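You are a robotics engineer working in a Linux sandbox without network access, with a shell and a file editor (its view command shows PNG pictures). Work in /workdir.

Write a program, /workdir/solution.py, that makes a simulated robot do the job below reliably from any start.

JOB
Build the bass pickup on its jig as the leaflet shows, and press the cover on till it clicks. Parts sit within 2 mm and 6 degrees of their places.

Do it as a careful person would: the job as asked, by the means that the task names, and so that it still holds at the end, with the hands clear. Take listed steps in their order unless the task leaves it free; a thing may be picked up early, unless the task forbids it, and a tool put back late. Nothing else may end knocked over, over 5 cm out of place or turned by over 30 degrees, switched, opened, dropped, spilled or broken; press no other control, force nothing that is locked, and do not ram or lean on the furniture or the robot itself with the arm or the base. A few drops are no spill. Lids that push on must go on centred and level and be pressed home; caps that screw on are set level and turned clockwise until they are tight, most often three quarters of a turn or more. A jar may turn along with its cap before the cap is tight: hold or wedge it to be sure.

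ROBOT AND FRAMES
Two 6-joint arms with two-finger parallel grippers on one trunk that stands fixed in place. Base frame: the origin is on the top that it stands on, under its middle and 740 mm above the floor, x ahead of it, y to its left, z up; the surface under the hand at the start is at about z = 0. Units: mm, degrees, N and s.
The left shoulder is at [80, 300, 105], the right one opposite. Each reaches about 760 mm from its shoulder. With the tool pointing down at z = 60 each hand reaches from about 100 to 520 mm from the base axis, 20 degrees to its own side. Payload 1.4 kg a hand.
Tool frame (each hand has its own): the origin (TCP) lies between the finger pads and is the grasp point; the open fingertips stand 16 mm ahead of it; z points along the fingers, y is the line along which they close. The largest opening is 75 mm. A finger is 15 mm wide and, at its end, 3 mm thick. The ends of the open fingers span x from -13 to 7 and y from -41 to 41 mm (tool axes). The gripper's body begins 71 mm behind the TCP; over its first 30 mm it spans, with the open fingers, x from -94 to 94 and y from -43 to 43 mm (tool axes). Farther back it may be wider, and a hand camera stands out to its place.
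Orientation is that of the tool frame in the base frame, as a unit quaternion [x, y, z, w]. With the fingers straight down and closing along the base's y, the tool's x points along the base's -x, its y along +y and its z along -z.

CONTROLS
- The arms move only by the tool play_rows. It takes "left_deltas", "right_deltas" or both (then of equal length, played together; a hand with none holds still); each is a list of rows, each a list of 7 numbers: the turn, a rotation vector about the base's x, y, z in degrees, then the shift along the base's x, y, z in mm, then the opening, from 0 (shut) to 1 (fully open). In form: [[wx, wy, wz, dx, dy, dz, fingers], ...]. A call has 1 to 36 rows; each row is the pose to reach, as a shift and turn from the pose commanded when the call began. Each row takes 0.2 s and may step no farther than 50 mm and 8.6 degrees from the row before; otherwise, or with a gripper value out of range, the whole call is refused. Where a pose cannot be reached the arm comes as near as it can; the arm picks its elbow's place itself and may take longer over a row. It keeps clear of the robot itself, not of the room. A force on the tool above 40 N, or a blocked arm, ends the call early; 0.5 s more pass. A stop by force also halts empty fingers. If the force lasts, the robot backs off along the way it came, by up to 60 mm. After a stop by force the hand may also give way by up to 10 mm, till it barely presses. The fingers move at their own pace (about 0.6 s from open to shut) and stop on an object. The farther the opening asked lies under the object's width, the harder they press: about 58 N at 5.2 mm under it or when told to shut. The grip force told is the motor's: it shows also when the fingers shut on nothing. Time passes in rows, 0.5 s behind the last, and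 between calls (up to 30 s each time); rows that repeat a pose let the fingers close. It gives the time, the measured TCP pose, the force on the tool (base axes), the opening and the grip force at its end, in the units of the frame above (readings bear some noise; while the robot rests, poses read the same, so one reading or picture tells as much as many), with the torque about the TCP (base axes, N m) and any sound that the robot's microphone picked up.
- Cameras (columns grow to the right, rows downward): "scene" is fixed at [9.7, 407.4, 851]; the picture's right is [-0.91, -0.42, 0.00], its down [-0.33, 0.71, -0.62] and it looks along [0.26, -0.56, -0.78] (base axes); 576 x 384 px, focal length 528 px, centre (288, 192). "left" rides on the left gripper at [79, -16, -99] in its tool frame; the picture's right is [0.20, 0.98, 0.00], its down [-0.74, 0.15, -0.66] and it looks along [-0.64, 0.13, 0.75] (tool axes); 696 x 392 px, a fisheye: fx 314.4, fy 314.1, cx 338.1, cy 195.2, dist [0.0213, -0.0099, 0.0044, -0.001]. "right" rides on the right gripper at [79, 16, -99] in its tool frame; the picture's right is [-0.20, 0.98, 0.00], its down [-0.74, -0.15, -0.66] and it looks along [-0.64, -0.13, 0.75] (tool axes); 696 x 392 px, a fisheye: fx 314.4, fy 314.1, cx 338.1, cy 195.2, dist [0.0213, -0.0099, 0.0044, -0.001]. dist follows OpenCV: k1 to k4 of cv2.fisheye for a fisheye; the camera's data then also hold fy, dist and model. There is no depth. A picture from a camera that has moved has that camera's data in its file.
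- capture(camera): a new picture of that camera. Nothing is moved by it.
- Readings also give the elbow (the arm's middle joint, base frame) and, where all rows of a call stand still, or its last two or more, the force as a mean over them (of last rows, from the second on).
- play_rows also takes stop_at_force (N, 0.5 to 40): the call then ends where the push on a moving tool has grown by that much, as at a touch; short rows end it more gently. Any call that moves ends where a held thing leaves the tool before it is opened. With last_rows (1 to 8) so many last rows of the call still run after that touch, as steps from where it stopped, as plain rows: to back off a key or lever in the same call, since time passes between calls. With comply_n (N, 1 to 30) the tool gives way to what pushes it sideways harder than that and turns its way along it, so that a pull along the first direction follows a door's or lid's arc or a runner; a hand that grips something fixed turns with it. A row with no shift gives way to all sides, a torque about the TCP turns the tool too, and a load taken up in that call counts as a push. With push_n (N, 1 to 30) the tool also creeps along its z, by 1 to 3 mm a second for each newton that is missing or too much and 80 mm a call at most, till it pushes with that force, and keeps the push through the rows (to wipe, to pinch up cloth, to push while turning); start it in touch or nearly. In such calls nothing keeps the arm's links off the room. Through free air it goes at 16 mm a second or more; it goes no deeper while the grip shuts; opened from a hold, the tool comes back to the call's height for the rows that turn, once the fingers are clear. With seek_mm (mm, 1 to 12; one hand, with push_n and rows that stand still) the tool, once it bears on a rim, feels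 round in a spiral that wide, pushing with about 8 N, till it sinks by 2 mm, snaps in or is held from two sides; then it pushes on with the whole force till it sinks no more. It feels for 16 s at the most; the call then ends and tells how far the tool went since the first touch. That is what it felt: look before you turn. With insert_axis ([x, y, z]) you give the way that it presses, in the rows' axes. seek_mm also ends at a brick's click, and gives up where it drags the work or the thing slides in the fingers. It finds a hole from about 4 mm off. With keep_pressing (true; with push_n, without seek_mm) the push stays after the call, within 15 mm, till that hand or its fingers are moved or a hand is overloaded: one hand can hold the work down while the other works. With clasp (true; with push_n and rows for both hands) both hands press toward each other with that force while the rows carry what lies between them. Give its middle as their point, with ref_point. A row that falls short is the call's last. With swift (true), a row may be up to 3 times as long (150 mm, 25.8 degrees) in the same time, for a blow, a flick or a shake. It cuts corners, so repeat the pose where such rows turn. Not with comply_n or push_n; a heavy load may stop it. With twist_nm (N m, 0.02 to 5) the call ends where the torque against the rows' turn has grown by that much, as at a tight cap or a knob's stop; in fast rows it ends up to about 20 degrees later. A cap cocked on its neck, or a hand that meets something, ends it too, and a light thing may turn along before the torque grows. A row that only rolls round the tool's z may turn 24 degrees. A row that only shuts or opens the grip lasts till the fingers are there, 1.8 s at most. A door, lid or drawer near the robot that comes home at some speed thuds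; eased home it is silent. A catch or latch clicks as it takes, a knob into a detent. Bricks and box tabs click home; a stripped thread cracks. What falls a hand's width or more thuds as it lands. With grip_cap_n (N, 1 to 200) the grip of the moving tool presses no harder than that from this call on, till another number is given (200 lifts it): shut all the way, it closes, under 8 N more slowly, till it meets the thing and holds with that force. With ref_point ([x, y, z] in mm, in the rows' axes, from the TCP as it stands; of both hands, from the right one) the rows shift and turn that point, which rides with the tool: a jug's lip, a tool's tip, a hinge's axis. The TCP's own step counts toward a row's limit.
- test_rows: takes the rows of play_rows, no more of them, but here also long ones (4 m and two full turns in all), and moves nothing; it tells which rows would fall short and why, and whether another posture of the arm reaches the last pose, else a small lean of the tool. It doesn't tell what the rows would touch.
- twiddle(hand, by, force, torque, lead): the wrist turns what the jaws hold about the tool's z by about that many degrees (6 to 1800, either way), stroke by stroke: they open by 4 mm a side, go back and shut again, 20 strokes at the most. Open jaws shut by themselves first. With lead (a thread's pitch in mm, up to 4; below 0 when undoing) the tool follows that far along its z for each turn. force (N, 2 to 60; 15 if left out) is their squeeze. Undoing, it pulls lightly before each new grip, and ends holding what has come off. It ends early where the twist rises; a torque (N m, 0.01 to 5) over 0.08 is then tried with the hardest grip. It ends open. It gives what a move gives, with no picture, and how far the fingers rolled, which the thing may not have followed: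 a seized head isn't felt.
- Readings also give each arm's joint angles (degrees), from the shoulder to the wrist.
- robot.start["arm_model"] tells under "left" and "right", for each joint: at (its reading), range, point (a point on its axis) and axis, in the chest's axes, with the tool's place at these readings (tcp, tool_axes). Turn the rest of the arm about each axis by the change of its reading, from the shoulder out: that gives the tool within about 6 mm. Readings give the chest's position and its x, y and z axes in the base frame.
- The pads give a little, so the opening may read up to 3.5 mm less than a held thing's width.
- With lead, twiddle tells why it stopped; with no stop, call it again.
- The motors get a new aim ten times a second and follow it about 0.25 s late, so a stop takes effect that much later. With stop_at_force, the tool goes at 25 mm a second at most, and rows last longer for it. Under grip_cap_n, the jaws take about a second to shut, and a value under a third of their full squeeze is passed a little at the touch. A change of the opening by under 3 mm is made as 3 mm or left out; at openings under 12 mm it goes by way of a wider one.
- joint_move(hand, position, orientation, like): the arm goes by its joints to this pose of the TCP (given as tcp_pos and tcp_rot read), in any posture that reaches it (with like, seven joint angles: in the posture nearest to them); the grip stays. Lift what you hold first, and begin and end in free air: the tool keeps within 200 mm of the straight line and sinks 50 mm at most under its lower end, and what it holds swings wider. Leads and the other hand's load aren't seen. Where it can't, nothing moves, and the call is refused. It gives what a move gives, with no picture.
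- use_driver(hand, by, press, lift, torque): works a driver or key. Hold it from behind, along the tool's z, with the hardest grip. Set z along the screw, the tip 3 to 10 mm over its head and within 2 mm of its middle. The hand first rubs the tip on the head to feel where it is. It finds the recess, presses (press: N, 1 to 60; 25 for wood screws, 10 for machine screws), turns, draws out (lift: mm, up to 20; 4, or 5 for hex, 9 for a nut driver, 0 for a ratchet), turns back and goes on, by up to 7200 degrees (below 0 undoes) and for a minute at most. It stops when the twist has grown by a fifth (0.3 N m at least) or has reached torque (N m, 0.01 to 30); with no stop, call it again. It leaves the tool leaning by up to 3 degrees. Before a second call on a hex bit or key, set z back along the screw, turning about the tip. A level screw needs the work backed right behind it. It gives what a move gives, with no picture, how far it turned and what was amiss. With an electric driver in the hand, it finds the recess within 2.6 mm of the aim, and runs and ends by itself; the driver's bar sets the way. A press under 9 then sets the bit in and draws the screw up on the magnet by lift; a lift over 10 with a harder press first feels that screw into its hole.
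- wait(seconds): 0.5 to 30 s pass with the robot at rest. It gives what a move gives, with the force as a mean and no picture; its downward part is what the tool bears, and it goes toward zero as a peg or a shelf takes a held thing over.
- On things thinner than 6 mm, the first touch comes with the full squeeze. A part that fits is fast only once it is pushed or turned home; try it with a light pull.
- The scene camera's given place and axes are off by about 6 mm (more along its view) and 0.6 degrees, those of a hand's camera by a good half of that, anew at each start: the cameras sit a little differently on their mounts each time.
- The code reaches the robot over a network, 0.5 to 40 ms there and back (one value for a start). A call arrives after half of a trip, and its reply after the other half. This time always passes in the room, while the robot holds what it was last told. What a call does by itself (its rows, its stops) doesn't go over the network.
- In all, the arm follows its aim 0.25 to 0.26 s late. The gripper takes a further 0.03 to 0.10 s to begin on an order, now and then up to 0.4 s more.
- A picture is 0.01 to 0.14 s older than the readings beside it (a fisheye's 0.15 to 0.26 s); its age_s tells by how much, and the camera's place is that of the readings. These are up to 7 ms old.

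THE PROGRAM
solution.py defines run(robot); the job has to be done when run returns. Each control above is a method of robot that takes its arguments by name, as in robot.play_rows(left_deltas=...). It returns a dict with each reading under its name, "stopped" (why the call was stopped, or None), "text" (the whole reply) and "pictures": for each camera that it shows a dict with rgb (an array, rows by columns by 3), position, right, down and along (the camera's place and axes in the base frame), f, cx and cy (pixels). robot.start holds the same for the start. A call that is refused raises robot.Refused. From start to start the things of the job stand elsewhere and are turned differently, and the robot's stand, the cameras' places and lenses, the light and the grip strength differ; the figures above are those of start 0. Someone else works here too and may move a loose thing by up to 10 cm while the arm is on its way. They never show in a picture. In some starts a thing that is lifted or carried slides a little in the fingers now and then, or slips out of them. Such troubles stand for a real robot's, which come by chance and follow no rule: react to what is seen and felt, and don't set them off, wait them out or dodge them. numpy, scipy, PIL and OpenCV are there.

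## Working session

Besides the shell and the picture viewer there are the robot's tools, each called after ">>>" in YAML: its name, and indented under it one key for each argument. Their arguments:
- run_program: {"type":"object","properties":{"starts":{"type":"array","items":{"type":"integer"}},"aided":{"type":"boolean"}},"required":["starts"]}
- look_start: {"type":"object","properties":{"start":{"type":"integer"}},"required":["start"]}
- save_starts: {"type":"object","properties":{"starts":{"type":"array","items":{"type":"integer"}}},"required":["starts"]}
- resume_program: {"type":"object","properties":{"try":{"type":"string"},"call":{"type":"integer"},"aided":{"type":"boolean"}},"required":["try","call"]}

Start 0 reads:
time: 0.0
left_tcp_pos: [398.8, 295.8, 102.0]
left_tcp_rot: [0.0, 1.0, -0.004, -0.007]
left_ft_force: [-0.2, -0.9, -1.4]
left_torque: [-0.06, -0.03, 0.01]
left_grip_width: 74.9
left_gripper_force: 0.0
left_joint angles: [0.4, 25.5, 0.0, 78.6, 76.7, 89.5, 0.4]
left_elbow: [194.0, 299.1, 342.9]
right_tcp_pos: [399.0, -296.2, 119.1]
right_tcp_rot: [0.0, 1.0, 0.004, -0.015]
right_ft_force: [-0.9, -0.3, 0.6]
right_torque: [-0.01, -0.02, 0.03]
right_grip_width: 74.9
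right_gripper_force: 0.0
right_joint angles: [0.4, 26.6, 0.0, 73.4, 81.7, 89.6, 0.4]
right_elbow: [198.0, -299.0, 341.0]
chest position: [-0.1, -0.0, 104.9]
chest axes: [[1.0, 0.0, 0.0], [0.0, 1.0, 0.0], [0.0, 0.0, 1.0]]
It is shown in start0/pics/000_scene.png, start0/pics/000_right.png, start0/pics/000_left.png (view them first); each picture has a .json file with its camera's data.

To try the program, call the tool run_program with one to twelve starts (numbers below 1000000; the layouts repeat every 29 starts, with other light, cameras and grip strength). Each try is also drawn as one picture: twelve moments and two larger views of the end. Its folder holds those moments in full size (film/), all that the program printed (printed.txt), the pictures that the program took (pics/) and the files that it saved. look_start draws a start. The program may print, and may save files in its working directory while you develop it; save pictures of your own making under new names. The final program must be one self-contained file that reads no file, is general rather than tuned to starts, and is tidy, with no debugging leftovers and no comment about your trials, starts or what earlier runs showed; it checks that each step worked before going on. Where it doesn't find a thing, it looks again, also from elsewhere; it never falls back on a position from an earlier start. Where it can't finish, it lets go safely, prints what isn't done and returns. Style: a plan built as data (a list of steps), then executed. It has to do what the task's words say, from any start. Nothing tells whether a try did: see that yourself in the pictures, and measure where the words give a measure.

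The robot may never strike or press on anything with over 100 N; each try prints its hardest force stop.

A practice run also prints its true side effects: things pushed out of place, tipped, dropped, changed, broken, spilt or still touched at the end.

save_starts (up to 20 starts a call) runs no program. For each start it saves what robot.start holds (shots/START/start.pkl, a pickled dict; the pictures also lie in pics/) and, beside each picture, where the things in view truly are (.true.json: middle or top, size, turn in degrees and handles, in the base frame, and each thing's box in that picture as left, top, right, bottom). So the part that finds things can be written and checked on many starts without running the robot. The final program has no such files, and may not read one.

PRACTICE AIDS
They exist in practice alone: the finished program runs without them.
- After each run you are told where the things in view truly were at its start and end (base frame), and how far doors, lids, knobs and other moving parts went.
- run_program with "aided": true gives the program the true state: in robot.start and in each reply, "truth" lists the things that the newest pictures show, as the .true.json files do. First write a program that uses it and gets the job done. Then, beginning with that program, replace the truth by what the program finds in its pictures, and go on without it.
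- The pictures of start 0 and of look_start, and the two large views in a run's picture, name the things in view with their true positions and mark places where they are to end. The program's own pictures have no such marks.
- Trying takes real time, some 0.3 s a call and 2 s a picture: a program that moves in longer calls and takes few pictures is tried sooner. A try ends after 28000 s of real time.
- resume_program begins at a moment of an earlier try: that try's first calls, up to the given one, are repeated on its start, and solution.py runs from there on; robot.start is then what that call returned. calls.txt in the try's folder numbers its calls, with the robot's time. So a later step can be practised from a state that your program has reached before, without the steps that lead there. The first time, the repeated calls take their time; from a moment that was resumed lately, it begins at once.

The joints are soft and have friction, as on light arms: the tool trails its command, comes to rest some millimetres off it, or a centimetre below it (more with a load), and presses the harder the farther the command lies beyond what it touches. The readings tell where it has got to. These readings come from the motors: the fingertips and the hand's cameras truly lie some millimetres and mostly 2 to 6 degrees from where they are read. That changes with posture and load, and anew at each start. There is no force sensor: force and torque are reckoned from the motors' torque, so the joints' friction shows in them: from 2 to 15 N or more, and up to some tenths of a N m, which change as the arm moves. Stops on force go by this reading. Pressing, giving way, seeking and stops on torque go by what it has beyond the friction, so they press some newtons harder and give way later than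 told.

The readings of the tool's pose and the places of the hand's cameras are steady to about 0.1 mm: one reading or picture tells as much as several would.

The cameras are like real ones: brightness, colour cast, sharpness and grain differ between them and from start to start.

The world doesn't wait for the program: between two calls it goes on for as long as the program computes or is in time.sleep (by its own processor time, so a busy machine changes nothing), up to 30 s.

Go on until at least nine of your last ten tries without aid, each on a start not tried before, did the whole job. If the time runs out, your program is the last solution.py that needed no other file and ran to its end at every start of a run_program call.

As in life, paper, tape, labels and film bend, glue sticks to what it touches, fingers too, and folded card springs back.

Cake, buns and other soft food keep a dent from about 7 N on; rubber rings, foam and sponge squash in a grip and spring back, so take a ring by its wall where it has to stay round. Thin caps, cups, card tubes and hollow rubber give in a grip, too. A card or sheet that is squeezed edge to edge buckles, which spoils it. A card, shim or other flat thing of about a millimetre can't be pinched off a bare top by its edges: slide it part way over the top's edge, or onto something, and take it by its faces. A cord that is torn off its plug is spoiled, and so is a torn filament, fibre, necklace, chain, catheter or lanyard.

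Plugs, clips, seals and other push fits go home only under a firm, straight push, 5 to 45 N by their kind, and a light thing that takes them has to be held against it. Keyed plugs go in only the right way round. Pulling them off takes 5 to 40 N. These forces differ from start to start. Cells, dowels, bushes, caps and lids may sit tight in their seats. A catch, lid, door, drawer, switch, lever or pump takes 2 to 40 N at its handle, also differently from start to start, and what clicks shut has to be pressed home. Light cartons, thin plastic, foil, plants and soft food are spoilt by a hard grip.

```bash
cd /workdir; ls -laR . | head -50; cat start0/pics/*.json; nproc; free -g; python3 -c "import cv2, numpy, scipy; print(cv2.__version__, numpy.__version__, scipy.__version__)"; pip list 2>/dev/null | head -80
```

```text
.:
total 16
drwxr-xr-x  4 agent agent 4096 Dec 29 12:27 .
drwxr-xr-x 22 root  root  4096 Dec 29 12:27 ..
drwxr-xr-x  2 agent agent 4096 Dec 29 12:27 pics
drwxr-xr-x  3 agent agent 4096 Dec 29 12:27 start0

./pics:
total 8
drwxr-xr-x 2 agent agent 4096 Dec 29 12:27 .
drwxr-xr-x 4 agent agent 4096 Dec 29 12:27 ..

./start0:
total 12
drwxr-xr-x 3 agent agent 4096 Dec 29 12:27 .
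drwxr-xr-x 4 agent agent 4096 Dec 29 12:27 ..
drwxr-xr-x 2 agent agent 4096 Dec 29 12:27 pics

./start0/pics:
total 1108
drwxr-xr-x 2 agent agent   4096 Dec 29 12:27 .
drwxr-xr-x 3 agent agent   4096 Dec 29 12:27 ..
-rw-r--r-- 1 agent agent    272 Jan  1  1970 000_left.json
-rw-r--r-- 1 agent agent 420487 Jan  1  1970 000_left.png
-rw-r--r-- 1 agent agent    272 Jan  1  1970 000_right.json
-rw-r--r-- 1 agent agent 356962 Jan  1  1970 000_right.png
-rw-r--r-- 1 agent agent    194 Jan  1  1970 000_scene.json
-rw-r--r-- 1 agent agent 328797 Jan  1  1970 000_scene.png
{"position": [321.3, 280.5, 203.4], "right": [-0.2021, 0.9794, -0.0053], "down": [0.7474, 0.1577, 0.6453], "along": [0.6329, 0.1264, -0.7639], "f": 314.4, "cx": 338.1, "cy": 195.2, "fy": 314.1, "dist": [0.0213, -0.0099, 0.0044, -0.001], "model": "fisheye", "age_s": 0.161}{"position": [323.1, -281.1, 220.4], "right": [0.2049, 0.9788, 0.0005], "down": [0.757, -0.1588, 0.6338], "along": [0.6205, -0.1294, -0.7735], "f": 314.4, "cx": 338.1, "cy": 195.2, "fy": 314.1, "dist": [0.0213, -0.0099, 0.0044, -0.001], "model": "fisheye", "age_s": 0.199}{"position": [9.7, 407.4, 851.0], "right": [-0.9062, -0.4229, 0.0], "down": [-0.3318, 0.7111, -0.6199], "along": [0.2622, -0.5618, -0.7847], "f": 527.5, "cx": 288.0, "cy": 192.0, "age_s": 0.063}2
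               total        used        free      shared  buff/cache   available
Mem:               3           0           3           0           0           3
Swap:              0           0           0
4.12.0 2.3.5 1.16.1
```

View /workdir/start0/pics/000_scene.png

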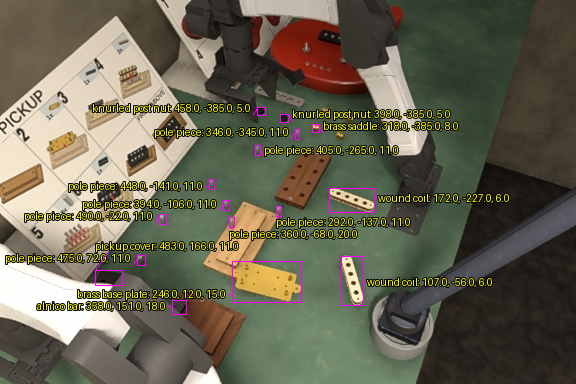

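View /workdir/start0/pics/000_right.png

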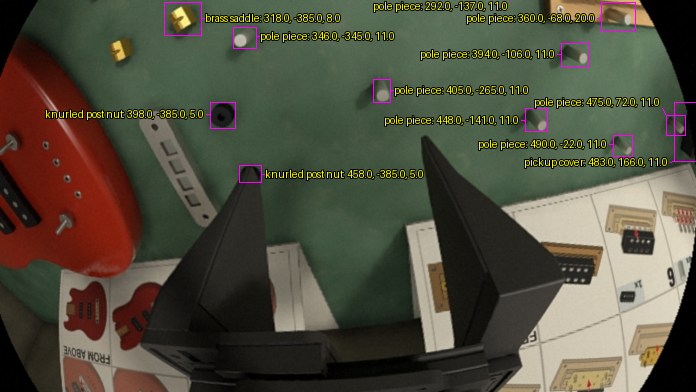

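View /workdir/start0/pics/000_left.png

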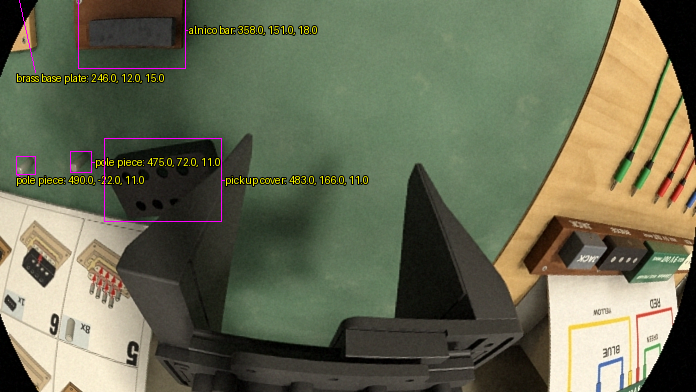

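>>> save_starts:
  starts: [0,1,2,3,4,5,6,7,8,9,10,11,12,13,14,15,16,17,18,19]

```text
shots/0: start.pkl, pics/000_scene.true.json, pics/000_right.true.json, pics/000_left.true.json
shots/1: start.pkl, pics/000_scene.true.json, pics/000_right.true.json, pics/000_left.true.json
shots/2: start.pkl, pics/000_scene.true.json, pics/000_right.true.json, pics/000_left.true.json
shots/3: start.pkl, pics/000_scene.true.json, pics/000_right.true.json, pics/000_left.true.json
shots/4: start.pkl, pics/000_scene.true.json, pics/000_right.true.json, pics/000_left.true.json
shots/5: start.pkl, pics/000_scene.true.json, pics/000_right.true.json, pics/000_left.true.json
shots/6: start.pkl, pics/000_scene.true.json, pics/000_right.true.json, pics/000_left.true.json
shots/7: start.pkl, pics/000_scene.true.json, pics/000_right.true.json, pics/000_left.true.json
shots/8: start.pkl, pics/000_scene.true.json, pics/000_right.true.json, pics/000_left.true.json
shots/9: start.pkl, pics/000_scene.true.json, pics/000_right.true.json, pics/000_left.true.json
shots/10: start.pkl, pics/000_scene.true.json, pics/000_right.true.json, pics/000_left.true.json
shots/11: start.pkl, pics/000_scene.true.json, pics/000_right.true.json, pics/000_left.true.json
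shots/12: start.pkl, pics/000_scene.true.json, pics/000_right.true.json, pics/000_left.true.json
shots/13: start.pkl, pics/000_scene.true.json, pics/000_right.true.json, pics/000_left.true.json
shots/14: start.pkl, pics/000_scene.true.json, pics/000_right.true.json, pics/000_left.true.json
shots/15: start.pkl, pics/000_scene.true.json, pics/000_right.true.json, pics/000_left.true.json
shots/16: start.pkl, pics/000_scene.true.json, pics/000_right.true.json, pics/000_left.true.json
shots/17: start.pkl, pics/000_scene.true.json, pics/000_right.true.json, pics/000_left.true.json
shots/18: start.pkl, pics/000_scene.true.json, pics/000_right.true.json, pics/000_left.true.json
shots/19: start.pkl, pics/000_scene.true.json, pics/000_right.true.json, pics/000_left.true.json
```

>>> look_start:
  start: 1

```text
time: 0.0
left_tcp_pos: [398.0, 296.4, 124.3]
left_tcp_rot: [0.0, 1.0, -0.003, -0.009]
left_ft_force: [-0.6, 0.4, -0.1]
left_torque: [0.03, -0.02, -0.01]
left_grip_width: 75.1
left_gripper_force: 0.1
left_joint angles: [0.3, 25.8, 0.0, 73.2, 82.0, 89.5, 0.4]
left_elbow: [194.9, 299.0, 342.9]
right_tcp_pos: [396.0, -296.7, 124.7]
right_tcp_rot: [0.001, 1.0, 0.003, -0.019]
right_ft_force: [0.4, 0.1, -0.5]
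right_torque: [-0.03, 0.03, 0.01]
right_grip_width: 75.1
right_gripper_force: 0.0
right_joint angles: [0.4, 26.5, 0.0, 72.3, 83.4, 89.7, 0.4]
right_elbow: [198.0, -298.9, 340.8]
chest position: [-0.1, 0.1, 104.9]
chest axes: [[1.0, 0.0, 0.0], [0.0, 1.0, 0.0], [0.0, 0.0, 1.0]]
pictures: runs/002_start1/pics/000_scene.png, runs/002_start1/pics/000_right.png, runs/002_start1/pics/000_left.png
```

```bash
cd /workdir; ls -R shots/0; cat shots/0/pics/000_scene.true.json; echo; python3 -c "
import pickle
d=pickle.load(open('shots/0/start.pkl','rb'))
for k,v in d.items():
    if k=='pictures':
        for c,p in v.items(): print(c,{a:(b if a!='rgb' else b.shape) for a,b in p.items()})
    else: print(k,repr(v))
"
```

```text
shots/0:
pics
start.pkl

shots/0/pics:
000_left.json
000_left.png
000_left.true.json
000_right.json
000_right.png
000_right.true.json
000_scene.json
000_scene.png
000_scene.true.json
{"time_s": 0.0, "things": [{"name": "brass base plate", "centre": [246.0, 12.0, 15.0], "size": [128.0, 55.0, 18.0], "yaw": -169.0, "tilt": 5, "foot_top_z": [0.0, 29.0], "box": [232, 261, 301, 302]}, {"name": "alnico bar", "centre": [358.0, 151.0, 18.0], "size": [70.0, 19.0, 6.0], "yaw": -91.0, "tilt": 0, "foot_top_z": [15.0, 21.0], "box": [172, 300, 186, 314]}, {"name": "wound coil", "centre": [107.0, -56.0, 6.0], "size": [95.0, 19.0, 12.0], "yaw": -55.0, "tilt": 0, "foot_top_z": [0.0, 12.0], "box": [341, 256, 363, 305]}, {"name": "wound coil", "centre": [172.0, -227.0, 6.0], "size": [95.0, 19.0, 12.0], "yaw": 179.0, "tilt": 0, "foot_top_z": [0.0, 12.0], "box": [329, 188, 374, 212]}, {"name": "pole piece", "centre": [346.0, -345.0, 11.0], "size": [10.0, 10.0, 22.0], "yaw": -29.0, "tilt": 0, "foot_top_z": [0.0, 22.0], "box": [295, 129, 299, 139]}, {"name": "pole piece", "centre":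 [490.0, -22.0, 11.0], "size": [10.0, 10.0, 22.0], "yaw": 120.0, "tilt": 0, "foot_top_z": [0.0, 22.0], "box": [159, 214, 166, 224]}, {"name": "pole piece", "centre": [292.0, -137.0, 11.0], "size": [10.0, 10.0, 22.0], "yaw": 124.0, "tilt": 0, "foot_top_z": [0.0, 22.0], "box": [276, 206, 281, 216]}, {"name": "pole piece", "centre": [405.0, -265.0, 11.0], "size": [10.0, 10.0, 22.0], "yaw": 37.0, "tilt": 0, "foot_top_z": [0.0, 22.0], "box": [255, 145, 260, 155]}, {"name": "pole piece", "centre": [448.0, -141.0, 11.0], "size": [10.0, 10.0, 22.0], "yaw": 33.0, "tilt": 0, "foot_top_z": [0.0, 22.0], "box": [209, 179, 214, 189]}, {"name": "pole piece", "centre": [475.0, 72.0, 11.0], "size": [10.0, 10.0, 22.0], "yaw": -123.0, "tilt": 0, "foot_top_z": [0.0, 22.0], "box": [137, 255, 145, 265]}, {"name": "pole piece", "centre": [394.0, -106.0, 11.0], "size": [10.0, 10.0, 22.0], "yaw": 8.0, "tilt": 0, "foot_top_z": [0.0, 22.0], "box": [223, 200, 229, 210]}, {"name": "pole piece", "centre": [360.0, -68.0, 20.0], "size": [10.0, 10.0, 22.0], "yaw": 128.0, "tilt": 0, "foot_top_z": [9.0, 31.0], "box": [229, 217, 234, 227]}, {"name": "pickup cover", "centre": [483.0, 166.0, 11.0], "size": [102.0, 55.0, 22.0], "yaw": -74.0, "tilt": 0, "foot_top_z": [0.0, 22.0], "box": [95, 270, 122, 285]}, {"name": "knurled post nut", "centre": [398.0, -385.0, 5.0], "size": [18.0, 18.0, 9.0], "yaw": 90.0, "tilt": 0, "foot_top_z": [0.0, 9.0], "box": [280, 114, 288, 122]}, {"name": "knurled post nut", "centre": [458.0, -385.0, 5.0], "size": [18.0, 18.0, 9.0], "yaw": 90.0, "tilt": 0, "foot_top_z": [0.0, 9.0], "box": [257, 107, 265, 115]}, {"name": "brass saddle", "centre": [318.0, -385.0, 8.0], "size": [12.0, 14.0, 15.0], "yaw": -79.0, "tilt": 0, "foot_top_z": [0.0, 15.0], "box": [312, 124, 319, 132]}]}
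stopped None
text 'time: 0.0\nleft_tcp_pos: [398.8, 295.8, 102.0]\nleft_tcp_rot: [0.0, 1.0, -0.004, -0.007]\nleft_ft_force: [-0.2, -0.9, -1.4]\nleft_torque: [-0.06, -0.03, 0.01]\nleft_grip_width: 74.9\nleft_gripper_force: 0.0\nleft_joint angles: [0.4, 25.5, 0.0, 78.6, 76.7, 89.5, 0.4]\nleft_elbow: [194.0, 299.1, 342.9]\nright_tcp_pos: [399.0, -296.2, 119.1]\nright_tcp_rot: [0.0, 1.0, 0.004, -0.015]\nright_ft_force: [-0.9, -0.3, 0.6]\nright_torque: [-0.01, -0.02, 0.03]\nright_grip_width: 74.9\nright_gripper_force: 0.0\nright_joint angles: [0.4, 26.6, 0.0, 73.4, 81.7, 89.6, 0.4]\nright_elbow: [198.0, -299.0, 341.0]\nchest position: [-0.1, -0.0, 104.9]\nchest axes: [[1.0, 0.0, 0.0], [0.0, 1.0, 0.0], [0.0, 0.0, 1.0]]'
time 0.0
left_tcp_pos [398.8, 295.8, 102.0]
left_tcp_rot [0.0, 1.0, -0.004, -0.007]
left_ft_force [-0.2, -0.9, -1.4]
left_torque [-0.06, -0.03, 0.01]
left_grip_width 74.9
left_gripper_force 0.0
left_joint angles [0.4, 25.5, 0.0, 78.6, 76.7, 89.5, 0.4]
left_elbow [194.0, 299.1, 342.9]
right_tcp_pos [399.0, -296.2, 119.1]
right_tcp_rot [0.0, 1.0, 0.004, -0.015]
right_ft_force [-0.9, -0.3, 0.6]
right_torque [-0.01, -0.02, 0.03]
right_grip_width 74.9
right_gripper_force 0.0
right_joint angles [0.4, 26.6, 0.0, 73.4, 81.7, 89.6, 0.4]
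right_elbow [198.0, -299.0, 341.0]
chest position [-0.1, -0.0, 104.9]
chest axes [[1.0, 0.0, 0.0], [0.0, 1.0, 0.0], [0.0, 0.0, 1.0]]
scene {'position': array([  9.7, 407.4, 851. ]), 'right': array([-0.9062, -0.4229,  0.    ]), 'down': array([-0.3318,  0.7111, -0.6199]), 'along': array([ 0.2622, -0.5618, -0.7847]), 'f': 527.5, 'cx': 288.0, 'cy': 192.0, 'age_s': 0.063, 'rgb': (384, 576, 3)}
right {'position': array([ 323.1, -281.1,  220.4]), 'right': array([2.049e-01, 9.788e-01, 5.000e-04]), 'down': array([ 0.757 , -0.1588,  0.6338]), 'along': array([ 0.6205, -0.1294, -0.7735]), 'f': 314.4, 'cx': 338.1, 'cy': 195.2, 'fy': 314.1, 'dist': array([ 0.0213, -0.0099,  0.0044, -0.001 ]), 'model': 'fisheye', 'age_s': 0.199, 'rgb': (392, 696, 3)}
left {'position': array([321.3, 280.5, 203.4]), 'right': array([-0.2021,  0.9794, -0.0053]), 'down': array([0.7474, 0.1577, 0.6453]), 'along': array([ 0.6329,  0.1264, -0.7639]), 'f': 314.4, 'cx': 338.1, 'cy': 195.2, 'fy': 314.1, 'dist': array([ 0.0213, -0.0099,  0.0044, -0.001 ]), 'model': 'fisheye', 'age_s': 0.161, 'rgb': (392, 696, 3)}
arm_model {'left': {'at': [0.42, 25.52, 0.0, 78.6, 76.66, 89.55, 0.44], 'range': [[-148.0, 173.0], [-88.0, 118.0], [0.0, 0.0], [2.0, 175.0], [-88.0, 88.0], [2.0, 178.0], [-118.0, 118.0]], 'point': [[60.0, 300.0, -40.9], [80.0, 299.8, 0.0], [80.0, 299.8, 0.0], [193.7, 299.0, 238.3], [446.0, 297.1, 236.7], [484.4, 296.9, 162.2], [444.5, 296.9, 127.4]], 'axis': [[0.0, 0.0, -1.0], [0.0073, 1.0, 0.0], [0.0, 0.0, 0.0], [0.0073, 1.0, 0.0], [0.0073, 1.0, 0.0], [0.9999, -0.0073, -0.0136], [0.0136, 0.0078, 0.9999]], 'slides': [False, False, False, False, False, False, False], 'tcp': [398.7, 295.9, -3.0], 'tool_axes': [[-0.9999, -0.0004, 0.0136], [-0.0005, 1.0, -0.0078], [-0.0136, -0.0078, -0.9999]]}, 'right': {'at':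 [0.38, 26.6, 0.0, 73.36, 81.72, 89.6, 0.42], 'range': [[-148.0, 173.0], [-88.0, 118.0], [0.0, 0.0], [2.0, 175.0], [-88.0, 88.0], [2.0, 178.0], [-118.0, 118.0]], 'point': [[60.0, -300.0, -40.9], [80.0, -299.8, 0.0], [80.0, -299.8, 0.0], [198.2, -299.1, 236.1], [449.9, -297.4, 252.8], [487.2, -297.2, 177.7], [446.7, -297.2, 143.6]], 'axis': [[0.0, 0.0, 1.0], [-0.0066, 1.0, 0.0], [0.0, 0.0, 0.0], [-0.0066, 1.0, 0.0], [-0.0066, 1.0, 0.0], [-0.9996, -0.0066, 0.0291], [-0.0292, 0.0068, -0.9996]], 'slides': [False, False, False, False, False, False, False], 'tcp': [398.9, -296.3, 13.9], 'tool_axes': [[-0.9996, 0.0008, 0.0292], [0.001, 1.0, 0.0068], [-0.0292, 0.0068, -0.9996]]}}
```

>>> save_starts:
  starts: [20,21,22,23,24,25,26,27,28,29,30,31,32,33,34,35,36,37,38,39]

```text
shots/20: start.pkl, pics/000_scene.true.json, pics/000_right.true.json, pics/000_left.true.json
shots/21: start.pkl, pics/000_scene.true.json, pics/000_right.true.json, pics/000_left.true.json
shots/22: start.pkl, pics/000_scene.true.json, pics/000_right.true.json, pics/000_left.true.json
shots/23: start.pkl, pics/000_scene.true.json, pics/000_right.true.json, pics/000_left.true.json
shots/24: start.pkl, pics/000_scene.true.json, pics/000_right.true.json, pics/000_left.true.json
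shots/25: start.pkl, pics/000_scene.true.json, pics/000_right.true.json, pics/000_left.true.json
shots/26: start.pkl, pics/000_scene.true.json, pics/000_right.true.json, pics/000_left.true.json
shots/27: start.pkl, pics/000_scene.true.json, pics/000_right.true.json, pics/000_left.true.json
shots/28: start.pkl, pics/000_scene.true.json, pics/000_right.true.json, pics/000_left.true.json
shots/29: start.pkl, pics/000_scene.true.json, pics/000_right.true.json, pics/000_left.true.json
shots/30: start.pkl, pics/000_scene.true.json, pics/000_right.true.json, pics/000_left.true.json
shots/31: start.pkl, pics/000_scene.true.json, pics/000_right.true.json, pics/000_left.true.json
shots/32: start.pkl, pics/000_scene.true.json, pics/000_right.true.json, pics/000_left.true.json
shots/33: start.pkl, pics/000_scene.true.json, pics/000_right.true.json, pics/000_left.true.json
shots/34: start.pkl, pics/000_scene.true.json, pics/000_right.true.json, pics/000_left.true.json
shots/35: start.pkl, pics/000_scene.true.json, pics/000_right.true.json, pics/000_left.true.json
shots/36: start.pkl, pics/000_scene.true.json, pics/000_right.true.json, pics/000_left.true.json
shots/37: start.pkl, pics/000_scene.true.json, pics/000_right.true.json, pics/000_left.true.json
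shots/38: start.pkl, pics/000_scene.true.json, pics/000_right.true.json, pics/000_left.true.json
shots/39: start.pkl, pics/000_scene.true.json, pics/000_right.true.json, pics/000_left.true.json
```

```bash
cd /workdir; mkdir -p tmp; cat > tmp/m.py <<'E'
import pickle,cv2,numpy as np,sys
def load(s): return pickle.load(open(f'shots/{s}/start.pkl','rb'))
for k in range(0,3):
    ims=[load(s)['pictures']['scene']['rgb'] for s in range(k*9,k*9+9)]
    M=np.vstack([np.hstack(ims[i*3:i*3+3]) for i in range(3)])
    cv2.imwrite(f'tmp/m{k}.png',M[...,::-1])
im=load(0)['pictures']['scene']['rgb']
cv2.imwrite('tmp/s0.png',cv2.resize(im,None,fx=3,fy=3,interpolation=cv2.INTER_CUBIC)[...,::-1])
E
python3 tmp/m.py
```

```text
(no output)
```

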